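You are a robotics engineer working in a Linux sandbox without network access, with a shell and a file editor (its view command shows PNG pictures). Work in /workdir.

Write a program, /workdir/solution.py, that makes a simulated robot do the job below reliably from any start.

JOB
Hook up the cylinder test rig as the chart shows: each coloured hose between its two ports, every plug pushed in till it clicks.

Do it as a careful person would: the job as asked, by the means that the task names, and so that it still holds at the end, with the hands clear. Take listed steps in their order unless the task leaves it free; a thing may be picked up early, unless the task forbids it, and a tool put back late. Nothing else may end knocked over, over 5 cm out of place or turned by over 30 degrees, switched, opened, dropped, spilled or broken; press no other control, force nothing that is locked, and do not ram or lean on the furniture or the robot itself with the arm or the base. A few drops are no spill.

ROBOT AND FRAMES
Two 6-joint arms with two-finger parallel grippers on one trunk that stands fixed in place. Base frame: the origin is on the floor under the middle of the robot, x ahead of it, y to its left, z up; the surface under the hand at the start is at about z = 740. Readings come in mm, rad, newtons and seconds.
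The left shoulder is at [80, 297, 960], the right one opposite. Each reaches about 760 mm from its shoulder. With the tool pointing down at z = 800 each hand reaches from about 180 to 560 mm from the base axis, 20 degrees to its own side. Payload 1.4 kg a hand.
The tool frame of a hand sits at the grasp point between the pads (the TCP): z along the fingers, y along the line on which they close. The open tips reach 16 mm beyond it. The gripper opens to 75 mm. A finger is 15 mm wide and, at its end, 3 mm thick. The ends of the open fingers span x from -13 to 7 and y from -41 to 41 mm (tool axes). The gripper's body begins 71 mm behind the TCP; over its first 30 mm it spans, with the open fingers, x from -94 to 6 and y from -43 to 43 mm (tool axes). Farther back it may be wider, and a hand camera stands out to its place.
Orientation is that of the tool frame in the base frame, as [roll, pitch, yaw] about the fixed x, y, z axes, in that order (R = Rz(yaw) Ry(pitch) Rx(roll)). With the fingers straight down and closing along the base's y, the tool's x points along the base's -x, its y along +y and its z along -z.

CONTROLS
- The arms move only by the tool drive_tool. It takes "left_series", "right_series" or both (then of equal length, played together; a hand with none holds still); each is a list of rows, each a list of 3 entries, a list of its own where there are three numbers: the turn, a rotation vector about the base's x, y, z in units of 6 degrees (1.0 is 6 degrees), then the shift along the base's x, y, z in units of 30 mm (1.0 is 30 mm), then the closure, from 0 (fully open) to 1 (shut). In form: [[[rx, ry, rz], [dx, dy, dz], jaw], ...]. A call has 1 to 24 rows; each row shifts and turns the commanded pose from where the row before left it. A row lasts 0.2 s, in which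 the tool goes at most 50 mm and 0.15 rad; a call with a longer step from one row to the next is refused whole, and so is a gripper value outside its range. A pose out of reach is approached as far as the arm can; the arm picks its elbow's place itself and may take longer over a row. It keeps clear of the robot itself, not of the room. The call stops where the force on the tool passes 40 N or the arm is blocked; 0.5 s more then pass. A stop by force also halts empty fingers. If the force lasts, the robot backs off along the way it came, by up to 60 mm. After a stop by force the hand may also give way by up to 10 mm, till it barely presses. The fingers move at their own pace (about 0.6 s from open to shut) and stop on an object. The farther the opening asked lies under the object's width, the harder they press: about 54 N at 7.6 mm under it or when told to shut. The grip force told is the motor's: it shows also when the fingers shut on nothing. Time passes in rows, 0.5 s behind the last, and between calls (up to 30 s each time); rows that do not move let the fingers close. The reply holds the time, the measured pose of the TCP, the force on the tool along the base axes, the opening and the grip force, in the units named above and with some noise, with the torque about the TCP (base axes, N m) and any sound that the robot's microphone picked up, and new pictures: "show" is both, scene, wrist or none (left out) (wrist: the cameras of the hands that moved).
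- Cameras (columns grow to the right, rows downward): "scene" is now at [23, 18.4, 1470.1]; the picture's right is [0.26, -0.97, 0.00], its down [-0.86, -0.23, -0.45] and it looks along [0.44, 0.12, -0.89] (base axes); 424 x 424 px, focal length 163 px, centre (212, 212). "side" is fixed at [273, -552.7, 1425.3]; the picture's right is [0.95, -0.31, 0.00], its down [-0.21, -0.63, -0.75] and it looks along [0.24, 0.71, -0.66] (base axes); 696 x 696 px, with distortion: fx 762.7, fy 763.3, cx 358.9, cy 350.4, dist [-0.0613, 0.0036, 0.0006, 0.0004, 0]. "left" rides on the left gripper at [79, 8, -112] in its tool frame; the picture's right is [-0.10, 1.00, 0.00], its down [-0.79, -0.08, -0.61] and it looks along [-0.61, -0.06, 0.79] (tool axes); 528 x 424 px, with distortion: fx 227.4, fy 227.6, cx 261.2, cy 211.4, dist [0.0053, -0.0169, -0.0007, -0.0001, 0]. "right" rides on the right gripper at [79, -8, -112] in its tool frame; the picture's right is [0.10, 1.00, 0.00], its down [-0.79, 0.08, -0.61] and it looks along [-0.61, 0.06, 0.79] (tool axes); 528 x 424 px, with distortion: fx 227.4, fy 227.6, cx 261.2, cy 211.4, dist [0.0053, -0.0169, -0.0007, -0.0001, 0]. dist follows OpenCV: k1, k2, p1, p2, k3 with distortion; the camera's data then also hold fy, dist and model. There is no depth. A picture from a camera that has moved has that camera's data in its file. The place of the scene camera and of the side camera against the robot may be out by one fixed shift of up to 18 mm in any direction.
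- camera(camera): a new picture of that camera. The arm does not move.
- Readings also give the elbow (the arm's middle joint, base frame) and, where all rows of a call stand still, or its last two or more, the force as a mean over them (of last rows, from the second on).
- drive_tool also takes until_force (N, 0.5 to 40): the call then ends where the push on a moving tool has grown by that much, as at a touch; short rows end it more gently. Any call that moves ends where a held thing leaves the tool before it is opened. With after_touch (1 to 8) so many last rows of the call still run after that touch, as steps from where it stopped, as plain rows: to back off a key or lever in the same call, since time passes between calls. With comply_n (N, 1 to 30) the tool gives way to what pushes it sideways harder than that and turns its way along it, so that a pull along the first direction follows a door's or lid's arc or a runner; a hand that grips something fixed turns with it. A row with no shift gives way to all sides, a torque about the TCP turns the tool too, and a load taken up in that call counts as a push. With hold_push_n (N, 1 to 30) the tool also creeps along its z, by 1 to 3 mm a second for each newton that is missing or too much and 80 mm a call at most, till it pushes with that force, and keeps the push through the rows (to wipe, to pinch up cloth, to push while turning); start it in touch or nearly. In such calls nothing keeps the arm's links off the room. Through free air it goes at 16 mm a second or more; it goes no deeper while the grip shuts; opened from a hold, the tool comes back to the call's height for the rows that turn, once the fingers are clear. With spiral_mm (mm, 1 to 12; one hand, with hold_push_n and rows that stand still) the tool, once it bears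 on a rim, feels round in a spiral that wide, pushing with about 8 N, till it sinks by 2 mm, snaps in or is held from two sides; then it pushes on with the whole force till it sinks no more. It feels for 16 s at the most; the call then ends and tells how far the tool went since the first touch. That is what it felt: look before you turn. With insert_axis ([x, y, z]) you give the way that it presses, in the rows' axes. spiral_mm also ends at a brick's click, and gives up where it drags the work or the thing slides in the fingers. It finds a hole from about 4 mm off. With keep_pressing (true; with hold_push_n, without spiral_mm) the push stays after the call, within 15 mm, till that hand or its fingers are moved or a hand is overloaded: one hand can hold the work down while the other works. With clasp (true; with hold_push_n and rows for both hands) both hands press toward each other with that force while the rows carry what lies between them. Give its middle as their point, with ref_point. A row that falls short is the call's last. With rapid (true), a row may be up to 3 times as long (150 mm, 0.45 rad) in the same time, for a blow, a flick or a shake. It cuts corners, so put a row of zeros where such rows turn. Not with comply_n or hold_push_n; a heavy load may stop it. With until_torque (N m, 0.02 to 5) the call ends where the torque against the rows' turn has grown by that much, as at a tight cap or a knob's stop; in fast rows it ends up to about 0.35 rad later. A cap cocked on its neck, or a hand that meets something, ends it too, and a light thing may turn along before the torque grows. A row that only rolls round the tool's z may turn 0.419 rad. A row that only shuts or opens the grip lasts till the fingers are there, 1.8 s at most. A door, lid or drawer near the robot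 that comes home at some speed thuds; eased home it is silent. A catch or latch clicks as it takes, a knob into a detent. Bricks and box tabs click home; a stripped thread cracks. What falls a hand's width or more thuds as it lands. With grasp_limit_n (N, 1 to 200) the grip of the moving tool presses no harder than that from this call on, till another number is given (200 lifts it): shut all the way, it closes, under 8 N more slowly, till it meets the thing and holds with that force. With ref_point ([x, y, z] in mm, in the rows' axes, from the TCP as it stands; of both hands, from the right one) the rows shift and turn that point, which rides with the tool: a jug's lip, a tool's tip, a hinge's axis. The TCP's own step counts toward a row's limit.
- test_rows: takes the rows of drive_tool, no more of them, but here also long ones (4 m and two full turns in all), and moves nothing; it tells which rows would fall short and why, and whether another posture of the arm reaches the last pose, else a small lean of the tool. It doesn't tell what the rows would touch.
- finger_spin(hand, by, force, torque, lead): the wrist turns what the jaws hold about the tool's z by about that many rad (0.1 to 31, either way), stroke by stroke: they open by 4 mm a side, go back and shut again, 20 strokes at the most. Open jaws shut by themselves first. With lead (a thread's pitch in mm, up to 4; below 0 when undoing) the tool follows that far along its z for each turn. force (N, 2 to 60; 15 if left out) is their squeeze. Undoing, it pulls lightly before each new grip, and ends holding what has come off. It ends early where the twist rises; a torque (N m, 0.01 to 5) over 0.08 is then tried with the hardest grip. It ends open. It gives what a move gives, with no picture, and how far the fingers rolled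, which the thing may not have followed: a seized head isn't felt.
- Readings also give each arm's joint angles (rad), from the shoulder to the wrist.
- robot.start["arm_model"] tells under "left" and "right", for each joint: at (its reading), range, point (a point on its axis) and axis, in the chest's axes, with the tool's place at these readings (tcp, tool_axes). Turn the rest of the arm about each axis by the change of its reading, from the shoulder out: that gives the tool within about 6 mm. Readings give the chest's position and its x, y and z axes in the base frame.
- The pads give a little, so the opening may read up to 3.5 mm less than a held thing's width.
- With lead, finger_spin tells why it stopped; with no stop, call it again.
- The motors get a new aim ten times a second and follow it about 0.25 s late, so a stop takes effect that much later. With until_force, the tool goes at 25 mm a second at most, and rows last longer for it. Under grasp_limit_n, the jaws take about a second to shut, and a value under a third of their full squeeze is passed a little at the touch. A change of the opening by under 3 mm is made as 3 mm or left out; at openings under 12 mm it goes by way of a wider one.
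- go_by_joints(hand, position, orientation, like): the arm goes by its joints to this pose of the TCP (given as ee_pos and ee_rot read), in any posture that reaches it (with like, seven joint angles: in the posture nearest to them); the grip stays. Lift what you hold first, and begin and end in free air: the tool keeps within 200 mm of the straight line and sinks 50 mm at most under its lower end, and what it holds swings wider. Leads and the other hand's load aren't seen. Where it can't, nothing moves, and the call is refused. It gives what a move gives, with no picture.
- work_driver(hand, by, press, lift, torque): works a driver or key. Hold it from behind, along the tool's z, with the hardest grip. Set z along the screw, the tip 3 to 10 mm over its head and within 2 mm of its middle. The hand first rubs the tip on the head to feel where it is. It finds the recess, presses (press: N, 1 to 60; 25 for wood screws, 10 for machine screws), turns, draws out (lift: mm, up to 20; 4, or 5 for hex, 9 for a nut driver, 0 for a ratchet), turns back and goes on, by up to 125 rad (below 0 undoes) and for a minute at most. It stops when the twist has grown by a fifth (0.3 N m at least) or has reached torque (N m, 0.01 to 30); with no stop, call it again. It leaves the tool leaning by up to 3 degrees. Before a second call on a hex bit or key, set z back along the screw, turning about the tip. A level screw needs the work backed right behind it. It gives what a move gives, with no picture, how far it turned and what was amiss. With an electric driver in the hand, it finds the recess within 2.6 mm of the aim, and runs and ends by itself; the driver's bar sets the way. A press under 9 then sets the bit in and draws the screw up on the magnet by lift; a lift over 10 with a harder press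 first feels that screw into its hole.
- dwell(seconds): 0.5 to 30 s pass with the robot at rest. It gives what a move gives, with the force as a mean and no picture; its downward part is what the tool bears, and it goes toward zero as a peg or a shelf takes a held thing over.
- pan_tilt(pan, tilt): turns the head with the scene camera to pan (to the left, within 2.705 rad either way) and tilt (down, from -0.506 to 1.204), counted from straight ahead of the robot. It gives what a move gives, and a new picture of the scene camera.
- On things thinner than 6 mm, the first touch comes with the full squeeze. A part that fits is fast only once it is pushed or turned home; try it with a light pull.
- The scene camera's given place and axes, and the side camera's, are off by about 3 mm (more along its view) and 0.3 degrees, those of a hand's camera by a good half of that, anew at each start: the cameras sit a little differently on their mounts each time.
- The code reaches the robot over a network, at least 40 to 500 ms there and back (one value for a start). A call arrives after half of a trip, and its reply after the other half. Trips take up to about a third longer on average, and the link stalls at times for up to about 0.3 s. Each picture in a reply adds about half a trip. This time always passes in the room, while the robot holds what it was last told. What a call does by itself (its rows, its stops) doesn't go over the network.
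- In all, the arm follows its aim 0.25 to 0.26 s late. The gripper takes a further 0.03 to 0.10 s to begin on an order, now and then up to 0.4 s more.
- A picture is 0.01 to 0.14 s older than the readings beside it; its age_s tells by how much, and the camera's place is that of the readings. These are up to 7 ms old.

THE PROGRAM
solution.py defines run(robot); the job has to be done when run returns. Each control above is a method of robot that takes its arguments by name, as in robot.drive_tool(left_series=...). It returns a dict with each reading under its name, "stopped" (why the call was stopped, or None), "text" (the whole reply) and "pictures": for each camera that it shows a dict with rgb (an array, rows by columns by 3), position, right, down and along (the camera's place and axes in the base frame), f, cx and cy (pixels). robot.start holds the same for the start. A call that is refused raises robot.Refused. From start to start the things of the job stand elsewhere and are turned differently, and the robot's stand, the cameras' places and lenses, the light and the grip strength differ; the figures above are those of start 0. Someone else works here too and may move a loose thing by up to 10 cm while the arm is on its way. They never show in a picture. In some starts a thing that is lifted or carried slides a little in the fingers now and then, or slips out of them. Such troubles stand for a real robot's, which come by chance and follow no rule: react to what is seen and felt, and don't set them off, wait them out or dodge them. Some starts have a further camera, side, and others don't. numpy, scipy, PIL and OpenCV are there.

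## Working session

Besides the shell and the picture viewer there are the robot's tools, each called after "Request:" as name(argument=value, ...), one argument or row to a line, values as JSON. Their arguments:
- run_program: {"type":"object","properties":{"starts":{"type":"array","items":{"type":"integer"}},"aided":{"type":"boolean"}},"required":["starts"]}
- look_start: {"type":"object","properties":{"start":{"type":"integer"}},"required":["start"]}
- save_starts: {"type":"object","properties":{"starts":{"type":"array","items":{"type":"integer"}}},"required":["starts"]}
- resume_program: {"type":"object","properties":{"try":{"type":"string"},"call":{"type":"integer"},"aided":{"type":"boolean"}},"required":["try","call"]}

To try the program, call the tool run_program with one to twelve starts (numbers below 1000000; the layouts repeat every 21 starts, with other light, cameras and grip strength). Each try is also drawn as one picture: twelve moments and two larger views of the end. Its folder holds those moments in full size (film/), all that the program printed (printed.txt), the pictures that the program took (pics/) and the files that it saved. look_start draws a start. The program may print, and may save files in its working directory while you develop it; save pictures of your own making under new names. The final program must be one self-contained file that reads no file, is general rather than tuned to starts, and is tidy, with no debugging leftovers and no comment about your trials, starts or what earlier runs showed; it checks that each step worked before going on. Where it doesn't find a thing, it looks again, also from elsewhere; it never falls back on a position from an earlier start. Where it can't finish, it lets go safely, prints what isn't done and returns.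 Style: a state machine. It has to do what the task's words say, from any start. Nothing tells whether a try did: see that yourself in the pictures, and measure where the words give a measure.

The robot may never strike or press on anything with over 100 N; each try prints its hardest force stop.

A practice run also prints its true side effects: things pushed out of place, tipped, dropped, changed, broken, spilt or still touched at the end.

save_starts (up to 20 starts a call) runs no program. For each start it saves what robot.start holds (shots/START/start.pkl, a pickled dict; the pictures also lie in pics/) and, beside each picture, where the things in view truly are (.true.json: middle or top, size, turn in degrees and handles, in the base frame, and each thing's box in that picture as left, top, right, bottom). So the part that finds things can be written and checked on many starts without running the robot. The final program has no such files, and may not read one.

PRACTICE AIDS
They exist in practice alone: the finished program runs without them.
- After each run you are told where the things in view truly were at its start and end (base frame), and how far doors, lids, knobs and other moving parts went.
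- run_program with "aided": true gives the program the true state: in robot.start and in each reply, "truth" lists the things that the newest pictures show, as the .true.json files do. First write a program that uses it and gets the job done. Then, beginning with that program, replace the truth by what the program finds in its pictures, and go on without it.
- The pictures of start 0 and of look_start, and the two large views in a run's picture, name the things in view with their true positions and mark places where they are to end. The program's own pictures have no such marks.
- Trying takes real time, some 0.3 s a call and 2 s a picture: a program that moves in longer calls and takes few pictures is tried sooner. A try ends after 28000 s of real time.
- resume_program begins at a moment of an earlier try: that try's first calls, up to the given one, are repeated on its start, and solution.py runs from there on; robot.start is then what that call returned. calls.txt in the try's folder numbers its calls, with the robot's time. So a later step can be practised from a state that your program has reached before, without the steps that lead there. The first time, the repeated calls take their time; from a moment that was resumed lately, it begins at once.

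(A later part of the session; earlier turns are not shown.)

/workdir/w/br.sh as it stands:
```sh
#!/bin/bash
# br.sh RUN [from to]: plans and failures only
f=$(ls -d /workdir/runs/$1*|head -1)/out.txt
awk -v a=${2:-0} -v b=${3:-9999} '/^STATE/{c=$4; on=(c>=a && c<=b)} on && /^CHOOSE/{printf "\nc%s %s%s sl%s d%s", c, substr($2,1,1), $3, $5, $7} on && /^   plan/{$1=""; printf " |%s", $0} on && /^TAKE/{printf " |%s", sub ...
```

```bash
cd /workdir/w; for s in 62 67 71; do echo "== $s"; ./br.sh 025_start$s | cut -c1-300; grep "   gap" ../runs/025_start$s/out.txt | cut -c1-60,110-200; done 2>&1 | head -150; ls ../runs/025_start60; grep -n -i "stop" ../runs/025_start60/calls.txt | head
```

```text
== 62

c27 g0 sl59 d359 | move green [-206 30 90] [[-199 -145 90]] cost -140 |r yaw90 r0
c46 g0 sl40 d194 | plug green [-220 -302 -99] cost 4 |r yaw-99 r-7
c84 g1 sl52 d270 | plug green [-187 86 100] cost 10 |r yaw100 r21
c119 y0 sl86 d278 | move yellow [-48 -4 94] [[-145 -5 63]] cost -98 |l yaw-85 r0
c140 y0 sl64 d305 | move blue [-187 -220 -100] [[-109 -245 -89]] cost -28 |r yaw80 r0
c161 y0 sl64 d304 | move blue [-100 194 84] [[-55 135 77]] cost -24 |r yaw84 r0
c182 y0 sl64 d304 | plug yellow [-85 152 74] cost 15 |l yaw59 r0
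c226 y1 sl58 d263 | move yellow [-143 53 -117] [[-152 68 -127]] cost -38 |l yaw-117 r0
c248 y1 sl49 d271 | plug yellow [-201 -75 -97] cost 17 |l yaw-97 r7 !! missed the yellow hose
c267 y1 sl50 d268 | plug yellow [-194 -78 -95] cost 32 |l yaw-96 r14 !! missed the yellow hose
c286 y1 sl54 d265 | move red [-213 189 -85] [[-109 275 -106]] cost -38 |l yaw-85 r0
c305 y1 sl53 d265 | move yellow [-176 -14 -90] [[-191 -5 -110]] cost -29 |l yaw-90 r0
c326 y1 sl43 d281 | plug yellow [-227 -64 -114] cost 4 |l yaw-114 r-7
c364 b0 sl85 d366 | plug blue [-117 -297 -92] cost 0 |r yaw-92 r0
c409 b1 sl81 d351 | move blue [-131 5 81] [[-203 -23 91]] cost -15 |r yaw81 r0
c430 b1 sl67 d342 | move blue [-200 -25 90] [[-203 -23 91]] cost -36 |r yaw90 r0
c448 b1 sl67 d343 | move blue [-197 1 69] [[-203 6 88]] cost -31 |l yaw-110 r0
c468 b1 sl65 d363 | move red [-151 193 74] [[-127 175 85]] cost -17 |l yaw-106 r0
c488 b1 sl65 d364 | move blue [-200 -20 90] [[-203 -23 91]] cost -23 |r yaw90 r0
c507 b1 sl64 d364 | move red [-151 175 70] [[-91 175 92]] cost -3 |l yaw-110 r0
c528 b1 sl64 d364 | move blue [-196 29 76] [[-201 30 85]] cost -1 |r yaw76 r0
c546 b1 sl62 d372 | move red [-86 331 76] [[-55 335 71]] cost 13 |l yaw77 r0
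c567 b1 sl62 d372 | move blue [-201 29 80] [[-201 30 85]] cost 13 |r yaw80 r0
c585 b1 sl62 d373 | move red [-54 337 70] [[-91 335 76]] cost 13 |l yaw70 r0
c605 b1 sl62 d374 !! no way to take the blue hose
c609 b1 sl62 d373 | move blue [-205 5 85] [[-203 6 88]] cost 1 |r yaw85 r0
c629 b1 sl61 d376 | plug blue [-203 101 91] cost 30 |r yaw84 r0
c688 r0 sl56 d275 | plug red [-90 330 75] cost 0 |l yaw76 r0 SHORT
c740 r1 sl33 d282 | move red [-176 204 -138] [[-169 178 -120]] cost -14 |l yaw-138 r0
c761 r1 sl42 d280 | plug red [-231 77 -108] cost 6 |l yaw-108 r-7
   gap 1 -1.2 [0.3 0. ] q 0.46 all [-1.2  4.6 -1.   4.6  2.6
   gap B -0.3 [ 0.7 -0.1] q 0.45 all [-0.3  4.5  0.2  4.3  5
   gap OUT 1.7 [0.1 0. ] q 0.46 all [1.5 4.4 1.7 4.6 1.8 4.5
   gap P 0.9 [ 0.1 -0.1] q 0.42 all [0.9 4.2 1.1 4.2 2.1 3.8
   gap 2 -1.7 [1.6 0. ] q 0.47 all [-2.1  4.5 -1.7  4.7 -1.5
   gap A 6.5 [ 0.4 -0.1] q 0.39 all [6.2 3.9 6.5 3.9 6.7 3.8
   gap A -2.8 [0.1 0. ] q 0.27 all [-2.8  2.7 -0.7  2.3  6.3
   gap AIR 5.4 [ 0.4 -0.2] q 0.46 all [5.4 4.6 5.8 4.5 6.  4
   gap AIR -2.9 [ 0.  -0.2] q 0.42 all [-2.9  4.2 -2.5  4.1 
   gap IN -1.2 [-0.4  0.1] q 0.49 all [-1.6  4.8 -1.2  4.9 -
== 67

c27 g0 sl47 d238 | move red [-212 -25 79] [[-145 95 96]] cost -44 |r yaw80 r0
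c45 g0 sl47 d238 | move blue [-111 -142 76] [[-73 -245 83]] cost -19 |r yaw77 r0
c66 g0 sl47 d238 | plug green [-163 -258 -86] cost 15 |r yaw-71 r0
c104 g1 sl33 d291 | move blue [-71 133 91] [[-181 135 106]] cost -19 |r yaw92 r0
c127 g1 sl32 d274 | move green [-174 -79 139] [[-169 -43 120]] cost -15 |r yaw139 r0
c148 g1 sl42 d275 | plug green [-227 55 108] cost 6 |r yaw109 r7
c189 y0 sl89 d229 | plug yellow [-23 205 89] cost 40 |l yaw75 r-21 !! missed the yellow hose
c207 y0 sl89 d222 | move yellow [-24 134 -97] [[-55 155 -89]] cost -58 |l yaw83 r-20
c231 y0 sl89 d202 | move yellow [-44 5 101] [[-181 -5 69]] cost -22 |l yaw-78 r0
c252 y0 sl48 d276 | plug yellow [-78 200 64] cost 0 |l yaw65 r0
c291 y1 sl31 d272 | plug yellow [-256 -10 -122] cost 21 |l yaw-123 r-21 !! the yellow hose is not where it was
c299 y1 sl31 d283 | move yellow [-208 55 -135] [[-188 22 -118]] cost -27 |l yaw-135 r-20
c322 y1 sl36 d280 | plug yellow [-247 -37 -119] cost 10 |l yaw-119 r-21
c362 b0 sl67 d395 | plug blue [-72 -286 -77] cost 0 |r yaw-77 r0 SHORT !! the right arm was held up
c381 b0 sl66 d394 | plug blue [-66 -286 -73] cost -2 |r yaw-74 r0
c421 b1 sl65 d381 | move blue [-191 21 88] [[-203 6 88]] cost -23 |r yaw88 r0
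c440 b1 sl61 d376 | move red [-180 299 100] [[-145 315 93]] cost 0 |l yaw100 r0
c460 b1 sl61 d376 | move blue [-204 31 81] [[-186 35 81]] cost -1 |l yaw-99 r0
c481 b1 sl65 d369 | move blue [-192 13 80] [[-203 6 88]] cost -10 |r yaw81 r0
c502 b1 sl61 d375 | plug blue [-202 101 90] cost 35 |r yaw82 r0 !! the blue plug is not seen in the fingers
c529 b1 sl61 d375 | plug blue [-203 99 83] cost 17 |r yaw84 r0
c568 r0 sl68 d276 | plug red [-144 315 91] cost 0 |l yaw91 r0
c605 r1 sl31 d290 | move red [-125 239 -155] [[-127 235 -145]] cost -10 |l yaw24 r0
c625 r1 sl42 d286 | plug red [-234 70 -119] cost 17 |l yaw-112 r-7
   gap 1 0.0 [0.3 0.1] q 0.26 all [-4.9  2.5 -0.7  2.3  0.  
   gap B 1.3 [-0.1  0.2] q 0.30 all [0.1 2.9 0.9 3.  1.3 3. 
   gap OUT -0.7 [0.4 0. ] q 0.46 all [-1.1  4.6 -0.7  4.6  6
   gap P 0.1 [-0.1  0.2] q 0.46 all [-0.4  4.3  0.1  4.6  2.
   gap 2 -0.0 [1.7 0.1] q 0.39 all [-0.4  3.9 -0.2  3.9 -0. 
   gap A 1.1 [-0.1 -0.1] q 0.36 all [1.1 3.6 1.5 3.4 1.7 3.5
   gap AIR 0.5 [0.1 0. ] q 0.34 all [-0.5  3.3  0.5  3.4  8.
   gap IN -1.4 [-0.2  0.1] q 0.46 all [-1.7  4.4 -1.4  4.6 -
== 71

c27 g0 sl52 d339 | move red [-168 210 76] [[-55 315 64]] cost -52 |l yaw77 r0 SHORT !! the left arm was held up
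c43 g0 sl52 d339 | move blue [-42 -72 99] [[-73 -205 91]] cost -37 |r yaw99 r0
c64 g0 sl52 d338 | move red [-154 226 75] [[-91 335 70]] cost -11 |l yaw75 r0
c82 g0 sl52 d338 | move green [-248 -61 85] [[-145 -205 107]] cost -69 |r yaw85 r20
c102 g0 sl35 d205 | plug green [-105 -304 -71] cost 0 |r yaw-72 r0
c141 g1 sl28 d290 | move green [-187 -80 136] [[-183 -62 135]] cost -13 |r yaw136 r0
c162 g1 sl34 d289 | move red [-191 47 -109] [[-145 -5 -98]] cost -4 |l yaw-109 r0
c182 g1 sl34 d289 | move green [-180 -71 135] [[-169 -43 120]] cost -10 |r yaw135 r0
c204 g1 sl38 d284 | plug green [-246 46 117] cost 10 |r yaw117 r21
c244 y0 sl68 d204 | plug yellow [-48 241 82] cost 0 |l yaw82 r0
c303 y1 sl30 d292 | move yellow [-181 66 -141] [[-173 48 -123]] cost -19 |l yaw-141 r0
c321 y1 sl39 d279 | plug yellow [-239 -46 -112] cost 10 |l yaw-113 r-21
c355 b0 sl79 d394 | plug blue [-71 -276 -89] cost 12 |r yaw-82 r7
c398 b1 sl78 d364 | move blue [-136 10 89] [[-203 -23 91]] cost -22 |r yaw89 r-7
c419 b1 sl77 d363 | move red [-125 245 66] [[-73 315 61]] cost -12 |l yaw66 r0
c438 b1 sl77 d363 | move blue [-135 7 86] [[-214 -28 96]] cost -4 |l yaw-94 r0
c456 b1 sl60 d377 | plug blue [-212 97 92] cost 1 |r yaw92 r0
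c496 r0 sl53 d285 | plug red [-76 318 64] cost 0 |l yaw65 r0
c528 r1 sl29 d288 | move red [-127 252 -155] [[-127 235 -145]] cost -11 |l yaw25 r0
c547 r1 sl38 d282 | plug red [-245 90 -125] cost 21 |l yaw-117 r-21
   gap 1 -0.4 [0.4 0.1] q 0.21 all [-0.8  1.8 -0.4  2.1  0.6
   gap B -0.0 [ 0.  -0.1] q 0.39 all [-0.   3.9  0.2  3.9  7
   gap OUT 6.7 [0.2 0.1] q 0.50 all [6.2 4.7 6.5 4.8 6.7 5. 
   gap OUT -2.6 [-0.4  0.1] q 0.38 all [-3.   3.8 -2.6  3.8 
   gap P 0.8 [0.1 0. ] q 0.50 all [0.8 5.  0.9 4.8 1.1 4.2] 
   gap 2 -4.5 [1.4 0.2] q 0.39 all [-4.9  3.8 -4.5  3.9 -2.1
   gap A 0.3 [ 0.5 -0. ] q 0.41 all [0.3 4.1 0.5 3.9 0.8 4.1
   gap AIR 0.4 [-0.2 -0. ] q 0.34 all [-0.1  3.1  0.4  3.4  
   gap IN -3.6 [-0.9  0.2] q 0.40 all [-5.4  4.  -3.6  4.  -
calls.txt
film
film.png
log.pkl
out.txt
pics
printed.txt
solution.py
states.pkl
```

```bash
cd /workdir/src; cat p4_arm.py
```

```text
# ---------------------------------------------------------------- the arms

# Outlines in the tool frame: one finger (y counted outward from its pad) and the gripper's body.
FINGER = np.array([(7, 0, 13), (7, 3, 13), (-5, 0, 16), (-5, 3, 16), (-15, 0, 9), (-28, 0, -14), (-50, 0, -45),
                   (6, 0, -66), (6, 24.5, -62), (6, 23, -51), (6, 15, -36), (6, 23, -71), (6, 5, -86)], float)
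BODY = np.array([(6, side * y, z) for side in (-1, 1)
                 for y, z in ((43, -63), (43, -80), (37, -92), (20, -103), (20, -112))], float)
FULL_OPENING, NARROW = 75.0, 24.0
TABLE_Z = 740.0
PLATFORM = np.array([[-400, -600, 785], [175, 600, 862]])    # the robot's own, with the room that it keeps
TRAVEL_Z = 165.0


def hand_points(opening):
    """Points all over the fingers, the gripper's body and the camera, in the tool frame."""
    z = np.array([13, 10, 7, 3, -2, -8, -15, -23, -32, -42, -52, -62])
    front = np.interp(-z, [-16, -9, 14, 45, 62], [-5, -15, -30, -55, -90])
    outside = opening / 2 + np.interp(-z, [-13, 36, 62], [3, 15.5, 24.5])
    fingers = [np.c_[7 + (front - 7) * share, side * outside, z] for side in (-1, 1) for share in (0, 0.33, 0.66, 1)]
    tips = [(x, side * (opening / 2 + y), depth) for side in (-1, 1) for y in (0, 3) for x, depth in ((-5, 16), (6, 13))]
    body = [(x, y, z) for x in (-72, -46, -20, 6) for y in (-36, 0, 36) for z in (-70, -86)]
    camera = [(79 + x, y, -112 + z) for x in (-12, 12) for y in (-20, 20) for z in (-12, 12)]
    return np.vstack(fingers + [tips, body, camera])


class Arm:
    """One arm, moved in the bench frame.

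    Its readings are off by some degrees, so every picture that shows the rig also refines a calibration:
    six joint offsets, the rig's place and yaw in the base frame, and the camera's shift and turn on the hand.
    """
    SPREAD = np.r_[np.array([0.5, 0.8, 0.8, 3, 3, 4]) * DEG, 200, 200, 1, 3 * DEG, 2.5, 2, 2.5, [0.15 * DEG] * 3]
    SCATTER = np.diag(np.r_[[0.8] * 3, [0.2 * DEG] * 3] ** 2)
    STIFFNESS = np.array([280, 420, 420, 18, 14, 14]) * 1000.0    # of the joints, N mm per rad

    def __init__(self, robot, name):
        self.robot, self.name, self.side = robot, name, 1 if name == 'left' else -1
        self.chain = Chain(robot.start['arm_model'][name], np.array(robot.start['chest position']))
        self.guess = np.r_[np.zeros(6), 490, 0, TABLE_Z, np.zeros(7)]
        self.fit, self.covariance, self.sightings = self.guess.copy(), np.diag(self.SPREAD ** 2), []
        self.read(robot.start)
        self.start_over()
        self.opening = NARROW
        picture = robot.start['pictures'][name]
        camera = Rotation.from_matrix(np.array([picture[k] for k in ('right', 'down', 'along')]).T).as_matrix()
        _, tcp, tool = self.reading
        self.lens, self.mount_axes = Lens(picture), tool.T @ camera
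        self.mount = tool.T @ (np.array(picture['position']) - tcp)

    # -- where the hand is

    def read(self, reply):
        name = self.name
        self.reading = (np.array(reply[name + '_joint angles'])[Chain.JOINTS], np.array(reply[name + '_ee_pos']),
                        Rotation.from_euler('xyz', reply[name + '_ee_rot']).as_matrix())
        self.force = np.array(reply.get(name + '_mean force', reply[name + '_wrist_force']))
        self.width, self.reply = reply[name + '_width'], reply

    def start_over(self):
        """Takes the measured pose as the commanded one, as the robot does after a stop."""
        self.aim, self.goal = self.chain.inverse(*self.reading[1:])[0], self.pose()

    def tool(self, reading=None):
        """The TCP, the tool's axes and the Jacobian in the bench frame."""
        q, read_tcp, read_axes = reading or self.reading
        plain_tcp, plain_axes, _, _ = self.chain.forward(q)
        tcp, axes, jacobian, _ = self.chain.forward(q + self.fit[:6])
        back = turn(-self.fit[9] * UP)
        return (back @ (read_tcp + tcp - plain_tcp - self.fit[6:9]), back @ axes @ plain_axes.T @ read_axes,
                np.vstack([back @ jacobian[:3], back @ jacobian[3:]]))

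    def pose(self):
        return pose_of(*self.tool()[:2])

    def camera(self, reading=None):
        """The camera's place and axes in the bench frame, and how they change with the calibration."""
        tcp, axes, jacobian = self.tool(reading)
        lever = axes @ (self.mount + self.fit[10:13])
        slope = np.zeros((6, 16))
        slope[:3, :6], slope[3:, :6] = jacobian[:3] - skew(lever) @ jacobian[3:], jacobian[3:]
        slope[:3, 6:9], slope[:3, 9], slope[5, 9] = -turn(-self.fit[9] * UP), np.cross(tcp + lever, UP), -1
        slope[:3, 10:13] = slope[3:, 13:16] = axes
        return tcp + lever, axes @ turn(self.fit[13:16]) @ self.mount_axes, slope

    def calibrate(self):
        for _ in range(3):
            normal = np.diag(self.SPREAD ** -2)
            pull = normal @ (self.fit - self.guess)
            for reading, seen_place, seen_axes, weight in self.sightings:
                place, axes, slope = self.camera(reading)
                miss = np.r_[place - seen_place, turn_of(axes @ seen_axes.T)]
                if len(self.sightings) > 3:
                    weight = weight / (1 + miss @ weight @ miss / 25)
                normal, pull = normal + slope.T @ weight @ slope, pull + slope.T @ weight @ miss
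            self.covariance = np.linalg.inv(normal)
            self.fit = self.fit - self.covariance @ pull

    def free_of_hand(self, shape):
        hidden = np.zeros(shape, np.uint8)
        finger = FINGER + [0, self.width / 2, 0]
        for part in (BODY, finger, finger * [1, -1, 1]):
            pixels = self.lens.pixels((part - self.mount - self.fit[10:13]) @ self.mount_axes)
            cv2.fillConvexPoly(hidden, cv2.convexHull(np.round(pixels).astype(np.int32)), 1)
        hidden = cv2.dilate(hidden, np.ones((7, 7), np.uint8))
        hidden[:2] = hidden[-2:] = hidden[:, :2] = hidden[:, -2:] = 1
        return (1 - hidden).astype(np.float32)

    def look(self):
        """Takes a picture and, where it shows the rig, corrects the camera's place by it."""
        self.send(self.rest(2), show='wrist')
        rgb = self.reply['pictures'][self.name]['rgb']
        self.reply['shot'] = 1  # dev
        place, axes, slope = self.camera()
        view = View(rgb, self.lens, place, axes, self.free_of_hand(rgb.shape[:2]))
        if not self.sightings and not locate_rig(view):
            raise Failed('the rig is not in sight')
        certainty = np.linalg.inv(slope @ self.covariance @ slope.T + 4 * self.SCATTER)
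        stages = ((5, 8), (3, 4), (2, 2), (2, 2)) if self.sightings else ((2, 2),)
        told, view.edges, view.ports = track_rig(view, certainty, stages)
        say('  view #%d' % sum('view' in r for r in LOG), self.name, 'ports', view.ports, 'edges %d' % view.edges, 'innov', view.place - place, turn_of(view.axes @ axes.T) / DEG)  # dev
        if view.ports >= 2 or view.edges > 60:
            weight = np.linalg.inv(np.linalg.inv(told / 4 + 1e-6 * np.eye(6)) + self.SCATTER)
            self.sightings.append((self.reading, view.place, view.axes, weight))
            self.calibrate()
        else:
            view.place, view.axes = place, axes
        view.tool = view.axes @ self.mount_axes.T @ turn(-self.fit[13:16])
        view.tcp = view.place - view.tool @ (self.mount + self.fit[10:13])
        view.drift = view.tcp - self.tool()[0]
        self.reply['view'] = dict(h=self.name, place=view.place, axes=view.axes, tcp=view.tcp, tool=view.tool, fit=self.fit.copy(), told=told, ports=view.ports, edges=view.edges)  # dev
        return view

    # -- moving

    def joints(self, poses):
        """The joint readings at which the hand is at these poses, and by how much it would miss them."""
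        swing = turn(self.fit[9] * UP)
        q, miss = self.chain.inverse(poses[..., :3] @ swing.T + self.fit[6:9], swing @ tool_axes(poses))
        return q - self.fit[:6], miss

    def reaches(self, poses, opening=NARROW, spare=4):
        """Whether the hand can take these poses without meeting a joint's end or the robot's platform."""
        q, miss = self.joints(poses)
        tcp, axes, _, points = self.chain.forward(q)
        hand = tcp[..., None, :] + hand_points(opening) @ axes.swapaxes(-1, -2)
        return ((miss < 1) & ((q > self.chain.limits[:, 0] + 0.05) & (q < self.chain.limits[:, 1] - 0.05)).all(-1)
                & (norm(points[..., 3, :] - points[..., 1, :]) < 0.985 * self.chain.length)
                & ~((hand > PLATFORM[0]) & (hand < PLATFORM[1] + spare)).all(-1).any(-1))

    def rest(self, count):
        return [[[0, 0, 0], [0, 0, 0], 1 - self.opening / FULL_OPENING]] * count

    def rows(self, postures):
        """Rows that lead the command through these postures."""
        postures, rows = np.vstack([self.aim, postures]), []
        tcps, axes = self.chain.forward(postures)[:2]
        for shift, swing in zip(np.diff(tcps, axis=0), turn_of(axes[1:] @ axes[:-1].swapaxes(1, 2))):
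            count = int(max(norm(shift) / 49, norm(swing) / 0.147)) + 1
            rows += [[list(swing / count / (6 * DEG)), list(shift / count / 30), 1 - self.opening / FULL_OPENING]] * count
        self.aim = postures[-1]
        return rows

    def send(self, rows, show='none'):
        for first in range(0, len(rows), 24):
            try:
                self.read(self.robot.drive_tool(**{self.name + '_series': rows[first:first + 24]}, show=show))
            except self.robot.Refused as refusal:
                self.start_over()
                raise Failed(f'a move of the {self.name} arm was refused: {refusal}') from refusal
            LOG.append(self.reply); self.reply['cmd'] = (self.name, self.aim)  # dev
            if self.reply['stopped'] or 'out of reach' in self.reply['text']:
                say('  SHORT', self.reply['stopped'], [l for l in self.reply['text'].split('\n') if 'reach' in l])  # dev
                self.start_over()
                raise Failed(f'the {self.name} arm was held up')

    def move(self, *poses, step=35):
        """Moves in straight lines through the poses, by at most step mm in a row."""
        path = []
        for target in poses:
            change = target - self.goal
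            count = int(max(norm(change[:3]) / step, norm(change[3:]) * 300 / step)) + 1
            path += [self.goal + change * (k + 1) / count for k in range(count)]
            self.goal = np.array(target)
        self.send(self.rows(self.joints(np.array(path))[0]) + self.rest(1))
        say(self.name, 'move', deg(self.goal), 'err', deg(self.pose() - self.goal), 'F', self.force, 'w', self.width)  # dev

    def steer(self, target, point=(0, 0, 0)):
        """Trims a point of the tool onto a place by the three big joints alone, since those of the wrist stick."""
        tcp, axes, jacobian = self.tool()
        aim, lever = self.aim, axes @ point
        step = np.linalg.solve((jacobian[:3] - skew(lever) @ jacobian[3:])[:, :3], target - tcp - lever)
        self.send(self.rows(aim + np.r_[step, 0, 0, 0]) + self.rest(1))
        self.aim = aim
        say('   steer', self.tool()[0] + self.tool()[1] @ point - target, 'was', tcp + lever - target, 'F', self.force)  # dev

    def settle(self, within):
        if norm(self.pose()[:3] - self.goal[:3]) > within:
            self.steer(self.goal[:3])

    def overhead(self, hand_pose):
        """Poses that lead from this one up to where the hand may travel freely."""
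        clear = raised(hand_pose, np.clip(110 - hand_pose[2], 0, 60))
        top = np.r_[min(clear[0], -100), clear[1], max(clear[2], TRAVEL_Z), clear[3], np.clip(clear[4], 0.45, 0.55), 0]
        return [clear, top] if hand_pose[2] < TRAVEL_Z - 8 else []

    def travel(self, target):
        """Goes to a pose over the tops of all things."""
        self.start_over()
        self.move(*self.overhead(self.goal), *self.overhead(target)[::-1], target, step=45)

    def park(self):
        """Takes the hand out of the other one's way."""
        parked = pose(300 - self.fit[6], 520 * self.side - self.fit[7], 200, 10 * self.side, 25)
        if norm(self.goal[:3] - parked[:3]) > 40:
            self.travel(parked)

    def set_opening(self, opening):
        self.opening = opening
        self.send(self.rest(3))

    def press(self, hand_pose, point, force, rows=2):
        """Holds a pose while the hand presses with this force at a point; the soft joints are led by their give."""
        tcp, _, jacobian = self.tool()
        give = jacobian.T @ np.r_[force, np.cross(point - tcp, force)] / self.STIFFNESS
        self.goal = hand_pose
        self.send(self.rows(np.linspace(self.aim, self.joints(hand_pose)[0] + give, rows + 1)[1:]) + self.rest(2))

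    def touch_table(self, unloaded, firmness):
        """Goes down in small steps till the table pushes back."""
        for _ in range(11):
            if self.force[2] - unloaded > firmness:
                break
            self.move(raised(self.goal, -1.6))
        if self.force[2] - unloaded > firmness + 9:
            self.move(raised(self.goal, 1.2))
```

```bash
cd /workdir/src; cat p5_plan.py; cat p7_dev.py
```

```text
# ---------------------------------------------------------------- choosing where and how to grip

SOLIDS = np.vstack([BLOCKS, ROUND_PARTS, np.stack([PORT_ROW - [0, 9, 9], PORT_ROW + [-PORT_X, 9, 9]], 1),
                    [[[-200, -600, 0], [0, -338, 40]]]])    # the last: the things of the next work place
HOVER = 32.0


@dataclass
class Grasp:
    """A way to take a hose or a plug, and where to carry it."""
    arm: Arm
    hose: Hose
    spot: np.ndarray    # what is taken: x, y, z, yaw, tilt
    is_plug: bool
    askew: float        # the hand's yaw less the spot's
    pitch: float
    roll: float
    opening: float
    cost: float
    route: list = ()    # the spots that it is carried through, each with its height over them

    def pose_at(self, spot, askew, roll):
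        """The hand's pose with a spot between the pads and the lower fingertip on the table."""
        yaw, sin, cos = spot[3] + askew, np.sin(self.pitch), np.cos(self.pitch)
        ahead = 16 * sin + (3.5 if self.is_plug else -1)
        depth = max(7 * sin + 13 * cos, 16 * cos - 5 * sin)
        middle = SLEEVE_RADIUS if self.is_plug else HOSE_RADIUS
        above = depth + ((self.opening / 2 + 3) * abs(np.sin(roll)) - middle) / np.cos(roll)
        yaw = wrap(yaw + 0.6 * self.arm.side) - 0.6 * self.arm.side
        return raised(np.r_[np.r_[spot[:2], middle] - ahead * heading(yaw), yaw, self.pitch, roll], above)

    def pose(self, height=0):
        return raised(self.pose_at(self.spot, self.askew, self.roll), height)

    def approach(self):
        return np.array([self.pose(height) for height in (0, 15, HOVER, 70)])

    def carry(self):
        """The hand's poses along the route."""
        return [raised(self.pose_at(spot, self.askew, self.roll * max(1 - step / 5, 0)), height)
                for step, (spot, height) in enumerate(self.route)]


class Obstacles:
    """The rig and the hoses other than the one at hand."""

    def __init__(self, hoses, at_hand):
        others = [hose.balls() for hose in hoses if hose is not at_hand and hose.line is not None]
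        self.balls = np.vstack(others + [[[1000, 0, 0, 0]]])
        self.tree = cKDTree(self.balls[:, :3])
        self.loops = cKDTree(np.vstack([hose.line for hose in hoses if hose.seated == 2] + [[1000, 0, 0]]))

    def room(self, poses, opening):
        """The least room that the hand has at these poses: from things that are fixed, and from all hoses."""
        local = hand_points(opening)
        points = (poses[:, None, :3] + local @ tool_axes(poses).swapaxes(-1, -2)).reshape(-1, 3)
        solid = norm(np.maximum(np.maximum(SOLIDS[:, 0] - points[:, None], points[:, None] - SOLIDS[:, 1]), 0)).min(1)
        distance, nearest = self.tree.query(points)
        solid = np.minimum(solid - np.tile(0.05 * (16 - local[:, 2]), len(poses)), self.loops.query(points)[0] - 5)
        return solid.min(), (distance - self.balls[nearest, 3]).min()

    def best(self, grasps, limit):
        """The cheapest feasible grasp, counting in its want of room, or None if all cost more than the limit."""
        best, feasible = None, []
        for arm, opening in {(grasp.arm, grasp.opening) for grasp in grasps}:
            alike = [grasp for grasp in grasps if (grasp.arm, grasp.opening) == (arm, opening) and grasp.cost < limit]
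            poses = np.array([[*grasp.approach(), *grasp.carry(), *arm.overhead(grasp.pose())] for grasp in alike])
            if alike:
                reached = arm.reaches(poses.reshape(-1, 6), opening).reshape(len(alike), -1).all(1)
                feasible += [grasp for grasp, ok in zip(alike, reached) if ok]
        for grasp in sorted(feasible, key=lambda g: g.cost):
            if grasp.cost >= limit:
                break
            solid, hoses = self.room(np.array([*grasp.approach(), *grasp.carry()]), grasp.opening)
            grasp.cost += 3 * max(5 - solid, 0) + 4 * max(5 - hoses, 0) + 30 * (hoses < 0)
            if solid > 1.5 and grasp.cost < limit:
                best, limit = grasp, grasp.cost
        return best


def port_pose(arm, pitch, port):
    """The pose of a hand that has put a plug into this port, leaning as little as its reach allows, or None."""
    for roll in np.array([0, 6, 12, 18, 24]) * -arm.side:
        at = raised(np.r_[PORTS[port] - [SLEEVE_HALF + 16 * np.sin(pitch) + 3.5, 0, 0], 0, pitch, roll * DEG], 8)
        if arm.reaches(np.array([at + [12, -8 * arm.side, 0, 0, 0, 0], at - [40, 0, 0, 0, 0, 0], raised(at, 60)])).all():
            return at
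    return None


def plug_grasps(arm, hose, plug):
    """Ways to take a hose's next plug from this place so that it can be put into its port."""
    pitches = [pitch for pitch in (33, 39, 45) if port_pose(arm, pitch * DEG, hose.ports[hose.seated]) is not None]
    if plug[0] < EDGE_X - 50:
        return []
    return [Grasp(arm, hose, plug, True, askew * DEG, pitch * DEG, roll * DEG, opening,
                  0.5 * abs(roll) + 0.4 * (pitch - 33) + 0.8 * (28 - opening) + abs(askew))
            for pitch, roll, opening, askew
            in product(pitches, (0, -7, 7, -14, 14, -21, 21), (28, 24, 21), (0, -8, 8, -15, 15))
            if opening > 20 + 0.4 * abs(askew)]


def hose_grasps(arms, hose, cost, route, is_plug):
    """Ways to take a hose at the first spot of a route."""
    pitch, openings = (30, (28, 21)) if is_plug else (17, (22, 14))
    return [Grasp(arm, hose, route[0][0], is_plug, flip * DEG, pitch * DEG, roll * DEG, opening,
                  cost + 0.7 * abs(roll) + 0.5 * (openings[0] - opening) + 2 * (arm.side != hose.side), route)
            for arm, flip, roll, opening in product(arms, (0, 180), (0, -7, 7, -14, 14, -20, 20), openings)]


# ---------------------------------------------------------------- choosing where a hose is to lie

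DRAG_HEIGHT, DRAG_STEPS = 32.0, 8
FROM_END = (0, 55, 75, 100, 130, 160, 200)    # where a hose may be taken: 0 is its plug
WORK_Y = (-305.0, 340.0)
EDGE_X = -250.0    # nothing is laid nearer to the table's edge


def trailing(start, end, far):
    """The ways from the hand to the far end of a hose, while the hand takes it from start to end."""
    length, ways = np.abs(far - start), []
    for share in np.linspace(0, 1, DRAG_STEPS):
        hand = start + share * (end - start)
        ways.append(unit(far - hand))
        far = hand + length * ways[-1]
    return np.array(np.broadcast_arrays(*ways))


def route_along(spot, places, turns, turn_back=0.0):
    """The spots through which a spot is carried, each with the height over them; at the last it is set down."""
    spots = [np.array([place.real, place.imag, spot[2], spot[3] + by, 0]) for place, by in zip(places, turns)]
    return [(spot, DRAG_HEIGHT) for spot in spots] + [(spots[-1], 5), (spots[-1] - [0, 0, 0, turn_back, 0], 4)]


def under_loops(hoses):
    """Places all over the part of the table that lies under these hoses once they are plugged."""
    places = [np.array([1000j])]
    for hose in hoses:
        middle = flat(hose.seat(0) + hose.seat(1)) / 2
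        places += [middle + share * (flat(hose.loop())[::7] - middle) for share in (0.5, 1)]
    return np.concatenate(places)


def crowding(place, way, tracks):
    zone = place[..., None] + way[..., None] * np.array([20, 0, -25])
    return sum(ramp(apart(zone, track), 42, 20) for track in tracks)


def awkwardness(arm, place, way, tracks, loops):
    """How hard it would be to take plugs at these places that point these ways: 0 if easy, from 1 on impossible."""
    hand, reached = place - 12 * way, 0
    for back, more in ((0, 0), (14, 8 * DEG)):
        yaw = wrap(np.angle(way) + 0.6 * arm.side) - 0.6 * arm.side
        poses = np.broadcast_arrays(hand.real - back, hand.imag, 15, yaw + more * np.sign(yaw), 33 * DEG, 0)
        reached = reached + arm.reaches(np.stack(poses, -1).reshape(-1, 6)).reshape(np.shape(place)) / 2
    zone = place[..., None] + way[..., None] * np.array([15, -20, -55])
    return (1 - reached + ramp(place.real, -60, -35) + ramp(place.real, EDGE_X - 10, EDGE_X - 50)
            + crowding(place, way, tracks) + ramp(apart(zone, loops), 55, 25))


class Outlook:
    """What stands in the way of plugging the hoses that are left, in their order, and which drag would help most."""
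    WEIGHTS = (1.0, 0.35, 0.3, 0.25)

    def __init__(self, arms, hoses, left, at_hand):
        self.arms, self.left, self.at_hand = arms, left, at_hand    # at_hand: whether the next plug can be taken
        self.plugged = [hose for hose in hoses if hose.seated == 2]
        self.tracks = {hose: hose.track() for hose in left}
        self.present = self.total(self.tracks, None)

    def trouble(self, hose, tracks, dragged):
        """For one hose, when those before it are plugged and those after it lie along these tracks."""
        rank, arm, track = self.left.index(hose), self.arms[hose.side], tracks[hose]
        later, loops = self.left[rank + 1:], under_loops(self.plugged + self.left[:rank])
        others, first, second = [tracks[other] for other in later], track[..., 1], track[..., -2]
        places, ways = hose.landing(hose.slants()[:, None])
        swung = awkwardness(arm, places, ways, others, loops).min(0)
        if hose.seated:
            as_it_lies = awkwardness(arm, second, unit(track[..., -1] - second), others, loops)
            if hose is dragged:
                return 1.5 * as_it_lies + np.abs(second - places[0]) / 900
            crossed = sum(ramp(apart(track[14:24], other), 35, 10) for other in others)
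            return 0.7 + np.minimum(as_it_lies, swung) + 0.3 * as_it_lies + 0.4 * crossed
        taking = awkwardness(arm, first, unit(track[..., 0] - first), others, loops)
        if rank == 0 and hose is not dragged:
            taking = 0 if self.at_hand else 1 + taking
        if rank > 0:    # a plug is hard to get out once a loop lies over it
            taking = taking + 2.5 * ramp(apart(first[..., None], loops), 50, 25)
        seat = flat(hose.seat())
        place, way = hose.landing(np.minimum(hose.slant_of(trailing(first, seat, second)[-1]), hose.sliding_slant))
        swept = second[..., None] + np.linspace(0, 1, 9) * (place - second)[..., None]
        total = taking + np.minimum(awkwardness(arm, place, way, others, loops), 0.5 + swung)
        for other in later:
            on_top = not hose.covers(other) if other is dragged else other.covers(hose)
            total = total + 0.8 * on_top * ramp(apart(track, tracks[other]), 28, 12)
            total = total + 0.7 * ramp(apart(swept, tracks[other]), 25, 12)
        return total + (np.abs(first - (seat - 50 + 65j * hose.side)) + np.abs(second - places[2])) / 900

    def total(self, tracks, dragged):
        return sum(weight * self.trouble(hose, tracks, dragged) for weight, hose in zip(self.WEIGHTS, self.left))

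    def drags(self, hose):
        """Ways to drag a loose hose by a spot near one of its ends: each with its cost, its route, and if by a plug."""
        track, loops, drags = self.tracks[hose], under_loops(self.plugged), []
        edge = max(EDGE_X, PLATFORM[1, 0] + 45 - self.arms[hose.side].fit[6])
        grid = (np.arange(-55, edge, -18)[:, None] + 1j * np.arange(*WORK_Y, 20)).ravel()
        grid = grid[apart(grid[:, None], loops) > 35]
        for end, from_end in product((0, -1), FROM_END):
            if from_end > 0.55 * hose.length:
                continue
            spot = spot_on(hose.line[::1 + 2 * end], (from_end + 18) // 3) if from_end else hose.plugs[end]
            grip, far = flat(spot), flat(hose.plugs[~end])
            targets = grid[(np.abs(grid - grip) > 28) & (np.abs(grid - grip) < 230)]
            turns = trailing(grip, targets, far) / unit(far - grip)
            tracks = targets[:, None] + turns[-1][:, None] * (track - grip)
            ends, ends_now = tracks[:, [1, -2]], track[[1, -2]]
            kept = ((ends.real > np.minimum(edge, ends_now.real - 5)) & (ends.real < np.maximum(-40, ends_now.real + 3))
                    & (ends.imag > np.minimum(WORK_Y[0], ends_now.imag - 5))
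                    & (ends.imag < np.maximum(WORK_Y[1], ends_now.imag + 5))).all(1)
            kept &= apart(np.linspace(grip, targets, DRAG_STEPS)[1:].T, loops) > 28
            if not kept.any():
                continue
            targets, turns = targets[kept], turns[:, kept]
            costs = 40 * (self.total({**self.tracks, hose: tracks[kept]}, hose) - self.present)
            costs += np.abs(targets - grip) / 50 + 8 * (from_end / 130) ** 2
            costs += sum(14 * ramp(gaps(spot, other.line), 260, 120) for other in self.left if other.covers(hose))
            for _ in range(3):
                best = costs.argmin()
                route = route_along(spot, np.linspace(grip, targets[best], DRAG_STEPS), np.angle(turns[:, best]))
                drags.append((costs[best], hose, route, from_end == 0))
                costs[np.abs(targets - targets[best]) < 30] = np.inf
        return drags

    def swings(self, hose):
        """Ways to lay the free end of a half plugged hose at another slant, given like the drags."""
        slants = hose.slants()
        places, ways = hose.landing(slants)
        tracks = places[:, None] + ways[:, None] * np.array([-150, -100, -50, 0, TIP])
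        costs = 40 * (self.total({**self.tracks, hose: tracks}, hose) - self.present)
        costs += 30 * ramp(np.abs(places - flat(hose.plugs[1])), 20, 5)
        seat, present, swings = flat(hose.seat()), hose.slant_of(flat(hose.plugs[1][:3] - hose.seat())), []
        for best, from_end in product(np.argsort(costs)[:3], FROM_END):
            spot = spot_on(hose.line, len(hose.line) - (from_end + 18) // 3) if from_end else hose.plugs[1]
            arch = hose.arch(slants[best])
            end = spot_on(arch, len(arch) - 1 - from_end // 3)

            # Bent further, the free end lags behind: the hand turns too far, and back once the end lies on the table.
            extra = hose.side * min(from_end / 4.5, 32) * DEG * (slants[best] > present)
            shares = np.linspace(0, 1, DRAG_STEPS)
            places = seat + (flat(spot) - seat) * ((flat(end) - seat) / (flat(spot) - seat)) ** shares
            route = route_along(spot, places, shares * (wrap(end[3] - spot[3]) + extra), extra)
            swings.append((costs[best] + 5 * (from_end / 130) ** 2, hose, route, from_end == 0))
        return swings



RESUME = None  # dev
SCRIPT = None  # dev
UNTIL = lambda job, n: n > 1100  # dev
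class Counted:  # dev
    def __init__(self, robot): self.r, self.start, self.Refused, self.n = robot, robot.start, robot.Refused, 0  # dev
    def __getattr__(self, k):  # dev
        def f(**a):  # dev
            self.n += 1  # dev
            r = getattr(self.r, k)(**a); r['n'] = self.n; return r  # dev
        return f  # dev
    def __reduce__(self): return (int, (0,))  # dev
def dumps(o):  # dev
    import io; f = io.BytesIO(); p = pickle.Pickler(f)  # dev
    p.persistent_id = lambda x: x.__name__ if isinstance(x, type) and x.__module__ == Job.__module__ else None  # dev
    p.dump(o); return f.getvalue()  # dev
def loads(b):  # dev
    import io  # dev
    class U(pickle.Unpickler):  # dev
        def persistent_load(self, n): return globals()[n]  # dev
    return U(io.BytesIO(b)).load()  # dev
Arm.__getstate__ = lambda self: {k: v for k, v in self.__dict__.items() if k != 'reply'}  # dev
def peek(arm):  # dev
    r = arm.robot.camera(camera='side' if 'side' in arm.robot.start['pictures'] else 'scene')  # dev
    return r.get('truth')  # dev
def dev_run(robot):  # dev
    import time, traceback  # dev
    robot = Counted(robot)  # dev
    if RESUME:  # dev
        st = pickle.load(open('/workdir/runs/%s/states.pkl' % RESUME[0], 'rb')); robot.start = st['start']; robot.n = RESUME[1]  # dev
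        name, job = loads(st[RESUME[1]]); state = getattr(job, name)  # dev
        for a in job.arms.values(): a.robot = robot  # dev
    else:  # dev
        job = Job(robot); state = job.calibrate  # dev
    states = {'start': robot.start}  # dev
    try:  # dev
        if SCRIPT: state = SCRIPT(job)  # dev
        while state:  # dev
            say('STATE', state.__name__, 'call', robot.n, 'cpu %.0f' % time.process_time(), 't %.0f' % (LOG[-1]['time_s'] if LOG else 0), time.strftime('%H:%M:%S'))  # dev
            states[robot.n] = dumps((state.__name__, job))  # dev
            if UNTIL(job, robot.n): break  # dev
            try: state = state()  # dev
            except Failed as failure: say('FAILED', failure); state = job.recover  # dev
        peek(job.arms[1])  # dev
    finally:  # dev
        for r in LOG: r.pop('pictures', None)  # dev
        pickle.dump([robot.start] + LOG, open('log.pkl', 'wb')); pickle.dump(states, open('states.pkl', 'wb'))  # dev
```

```bash
cd /workdir/runs; for s in 46 50 53 60 61 62 67 71; do echo "== $s"; grep -B3 "SHORT" 025_start$s/out.txt | grep -v "^--" | cut -c1-210 | grep -A0 -B1 SHORT; done 2>&1 | grep -v "^--" | head -90
```

```text
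== 46
   press 23.0 depth 6.5 tip [13.8  0.3  3. ] [-0.4 32.  -0.1] F [-24.4   3.5  -4. ] rel [-1. 10.]
  SHORT stopped in row 4 (left hand): the arm was blocked; the commanded pose is now the measured one []
   press 27.5 depth 10.9 tip [9.6 2.4 4.3] [ 1.9 33.3  0.7] F [-16.9   0.2  -2.1] rel [0.2 4.2]
  SHORT stopped in row 4 (left hand): the arm was blocked; the commanded pose is now the measured one []
   press 24.5 depth 9.1 tip [15.3  0.4  3.1] [ 1.7 39.   0.6] F [-20.5   0.2   4.9] rel [0.  5.4]
  SHORT stopped in row 4 (left hand): the arm was blocked; the commanded pose is now the measured one []
== 50
   press 20.0 depth 8.1 tip [14.7  2.6  2.2] [ 1.3 35.7  0.4] F [-21.9  -0.9  11.6] rel [0.5 9.6]
  SHORT stopped in row 4 (left hand): the arm was blocked; the commanded pose is now the measured one []
   press 27.5 depth 9.0 tip [10.1  4.   4. ] [ 2.4 34.1  1.1] F [-19.9  -0.8   4. ] rel [0.7 5.2]
  SHORT stopped in row 4 (left hand): the arm was blocked; the commanded pose is now the measured one []
   grip 13.3 dz -0.7 F [ 0.3 -1.8  7. ]
  SHORT stopped in row 6 (right hand): the held thing left the tool; the commanded pose is now the measured one []
   press 20.0 depth 4.4 tip [12.4  3.1  2.7] [ 1.3 35.6  0.3] F [-26.8  -1.1  20.6] rel [0.8 8.4]
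  SHORT stopped in row 4 (left hand): the arm was blocked; the commanded pose is now the measured one []
== 53
   in hand [ 11.9   0.  -12.5]
  SHORT stopped in row 13 (right hand): the held thing left the tool; the commanded pose is now the measured one []
== 60
   in hand [11.8  0.  -7.2]
  SHORT stopped in row 7 (right hand): the held thing left the tool; the commanded pose is now the measured one []
   press 29.0 depth 5.7 tip [ 7.8  0.8 -1.1] [ 0.6 29.9 -0.9] F [-7.2 -0.5  4. ] rel [-1.4  4.1]
  SHORT stopped in row 5 (left hand): the force on the tool passed its limit at 47 N (the readings are from after the stop); the commanded pose is now the measured one []
== 61
   press 24.5 depth 12.8 tip [17.6 -1.1  3.2] [-1.7 33.2 -0.8] F [-15.7  -0.5   4.7] rel [-0.  1.]
  SHORT stopped in row 4 (right hand): the arm was blocked; the commanded pose is now the measured one []
left move [-109.3  171.3   18.5   85.5   17.     0. ] err [-0.9 -2.5  0.5 -0.7  0.   0.2] F [-0.7 -0.3  1.5] w 4.7
  SHORT None ['left hand out of reach, approached as far as the arm can: row 7 (row 7: joint 6 at its end (1 is at the shoulder); short by 10.0 mm and 0.017 rad)']
STATE survey call 504 cpu 46 t 936 19:39:03
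  SHORT None ['left hand out of reach, approached as far as the arm can: row 2 (row 2: joint 6 at its end (1 is at the shoulder); short by 6.0 mm and 0.017 rad)']
== 62
   press 20.0 depth 8.2 tip [14.9  1.6  2.7] [ 1.1 36.1  0.3] F [-22.2  -3.2  12.6] rel [1.3 9.6]
  SHORT stopped in row 4 (left hand): the arm was blocked; the commanded pose is now the measured one []
== 67
   in hand [11.1  0.  -7.2]
  SHORT stopped in row 6 (right hand): the held thing left the tool; the commanded pose is now the measured one []
== 71
   grip 13.3 dz 2.2 F [-0.2 -1.8  8.6]
  SHORT stopped in row 7 (left hand): the held thing left the tool; the commanded pose is now the measured one []
```

```bash
cd /workdir/runs; grep -B32 -A22 "47 N" 025_start60/out.txt | cut -c1-170
```

```text
   steer [-0.5  1.1 -1.1] was [-0.3  1.8  2.3] F [-1.1  1.7  1.1]
left move [-260.6  -18.6   20.7 -132.4   33.     0. ] err [ 0.6  0.6  0.1 -0.9 -1.  -0.4] F [-0.7 -0.2  1.6] w 27.5
left move [-260.6  -18.6   19.1 -132.4   33.     0. ] err [ 0.7  0.2 -0.1 -0.9 -1.  -0.2] F [-0.2  0.5  0.6] w 27.5
left move [-260.6  -18.6   17.5 -132.4   33.     0. ] err [ 0.3  0.3 -0.3 -0.9 -1.  -0.1] F [ 0.2 -0.9  1.3] w 27.5
left move [-260.6  -18.6   15.9 -132.4   33.     0. ] err [-0.1  0.8  0.5 -0.9 -0.9 -0.2] F [1.5 0.2 5.9] w 27.5
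   grip 13.5 dz 1.6 F [-0.6  2.4  8. ]
   in hand [12.3  0.  -7.2]
left move [-61.5  48.   50.2   0.   33.    0. ] err [-5.  -3.8 -1.  -1.1 -0.9 -0.3] F [-3.2  0.5  0.7] w 13.5
   try P 0 0
left move [-59.5  48.   49.2   0.   33.    0. ] err [-4.3 -4.2 -0.3 -1.1 -0.7 -0.4] F [-3.3  0.7  0.6] w 13.5
  view #56 left ports 1 edges 244 innov [-0.3 -0.8  0.1] [ 0.1  0.2 -0.2]
   held [-50.2  42.4  42.5  -1.3  -0.5] moved [ 1.8 -0.   1.2 -0.   0.4] quality 0.41 drift [-0.5 -1.1 -0.2]
   steer [0.  0.2 0.3] was [-7.  -6.8 -0.4] F [ 0.  -1.   0.7]
   steer [-0.6  1.  -0.9] was [-2.5  0.4  1.2] F [-1.5  0.1  0.9]
   steer [ 2.1 -0.6  1.3] was [-3.1  1.2 -0. ] F [-3.4  0.2  1.4]
   steer [-0.6  0.2 -0.2] was [ 0.1 -0.4  2. ] F [-1.6 -0.6  0.9]
   steer [-0.4  0.7 -0.3] was [-2.6  0.4  0.6] F [-3.   0.9  0.7]
   steer [-1.6  0.1 -0.6] was [-2.4  0.9  0.4] F [-3.   0.4  2.8]
   aim tip [ 2.4 -0.3 -2.1] [ 1.  -0.1 -0.4]
   press 5 depth 3.0 tip [ 4.1  0.4 -0.9] [ 0.5 32.6 -0.6] F [-3.7 -1.2 -0.8] rel [0. 0.]
   press 10 depth 2.8 tip [ 5.3  0.1 -0.3] [ 0.5 33.2 -0.1] F [-8.4  1.3  0.3] rel [-0.6 -0.4]
   press 14 depth 3.3 tip [7.4 1.3 0.5] [ 0.7 33.5 -0.1] F [-13.7  -0.   -0.8] rel [ 0.  -0.2]
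   press 15.5 depth 4.1 tip [7.8 1.4 0.7] [-1.4 33.4  0.4] F [-12.3  -2.4   4.1] rel [ 0.  -0.6]
   press 17.0 depth 6.0 tip [10.9  0.7  1.5] [ 0.1 31.8  0. ] F [-16.3   1.9  -3.4] rel [-1.2  1.4]
   press 18.5 depth 7.4 tip [11.   1.   1.2] [ 2.  33.4  0.5] F [-12.1  -1.2   5.6] rel [-0.2 -0.3]
   press 20.0 depth 7.1 tip [11.6  1.3  1.7] [ 1.4 35.7 -0. ] F [-15.3  -2.5   7. ] rel [-0.8  2.5]
   press 21.5 depth 5.6 tip [12.9  0.6  2.8] [-0.8 34.2 -0.5] F [-24.2   2.3  -1.4] rel [-2.1  6. ]
   press 23.0 depth 6.6 tip [13.2  0.7  3.1] [-0.2 32.  -0. ] F [-22.    3.1  -4.9] rel [-0.9  5.3]
   press 24.5 depth 8.3 tip [13.1  1.5  2.9] [ 1.7 33.7  0.7] F [-16.   -2.1   3.9] rel [0.6 2.8]
   press 26.0 depth 8.5 tip [13.8  1.7  4. ] [ 1.3 36.1 -0.1] F [-17.5  -4.    3.2] rel [-0.5  4.8]
   press 27.5 depth 6.5 tip [14.7  1.   4.7] [-0.8 34.1 -0.6] F [-27.4   2.   -4.5] rel [-2.5  6.4]
   press 29.0 depth 5.7 tip [ 7.8  0.8 -1.1] [ 0.6 29.9 -0.9] F [-7.2 -0.5  4. ] rel [-1.4  4.1]
  SHORT stopped in row 5 (left hand): the force on the tool passed its limit at 47 N (the readings are from after the stop); the commanded pose is now the measured one []
   press 0 depth 6.3 tip [ 6.6 -0.4 -7. ] [ 0.5 29.2  0.8] F [-1.3 -0.3 10.6] rel [-0.  0.]
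left move [-260.6  -18.6   18.9 -132.4   33.     0. ] err [-7.   3.7 -2.2  0.3 -2.3 -0.3] F [0.9 2.3 5.2] w 13.3
FAILED the left arm was held up
STATE recover call 403 cpu 52 t 756 19:35:16
left move [-260.6  -18.6  165.  -132.4   31.5    0. ] err [-7.7  2.5 -4.5 -0.3 -1.1  0.4] F [ 0.3  0.  -1.5] w 24.3
STATE survey call 405 cpu 52 t 759 19:35:19
left move [-195.3  184.6  190.     0.     5.     0. ] err [ 1.3 -2.1  1.2 -0.5 -0.2 -0.5] F [-3.2  0.  -1.3] w 24.3
  view #57 left ports 1 edges 239 innov [ 0.2 -0.1  0.2] [-0.1  0.  -0.1]
right move [-205.7 -179.5  190.     0.     5.     0. ] err [ 3.7 -0.4 -2.1  1.1  0.8  0.4] F [-2.3 -1.3 -1. ] w 24.5
  view #58 right ports 0 edges 207 innov [0.7 1.1 0.3] [-0.1 -0.3  0.1]
   plug yellow [-261.1  -19.1    7.6 -129.4    0.2] score 1.22 quality 0.57
   yellow 1 333 [-22.2 128.    0. ] [-261.1  -19.1 -129.4]
   plug blue [ -87.2 -304.2    7.4  -82.3   -0. ] score 1.25 quality 0.79
   plug blue [-130.   125.2    7.6   96.8    0.3] score 1.25 quality 0.85
   blue 0 480 [ -87.2 -304.2  -82.3] [-130.   125.2   96.8]
   plug red [-75.1 287.6   7.5  76.7  -0. ] score 1.25 quality 0.82
   plug red [-110.9  -15.7    7.4  -92.5    0.1] score 1.25 quality 0.74
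   red 0 351 [-75.1 287.6  76.7] [-110.9  -15.7  -92.5]
STATE choose call 410 cpu 53 t 772 19:35:31
CHOOSE yellow 1 slant 32 dist 281
   plan plug yellow [-261.1  -19.1 -129.4] [] cost -4
STATE plug call 410 cpu 53 t 772 19:35:31
```

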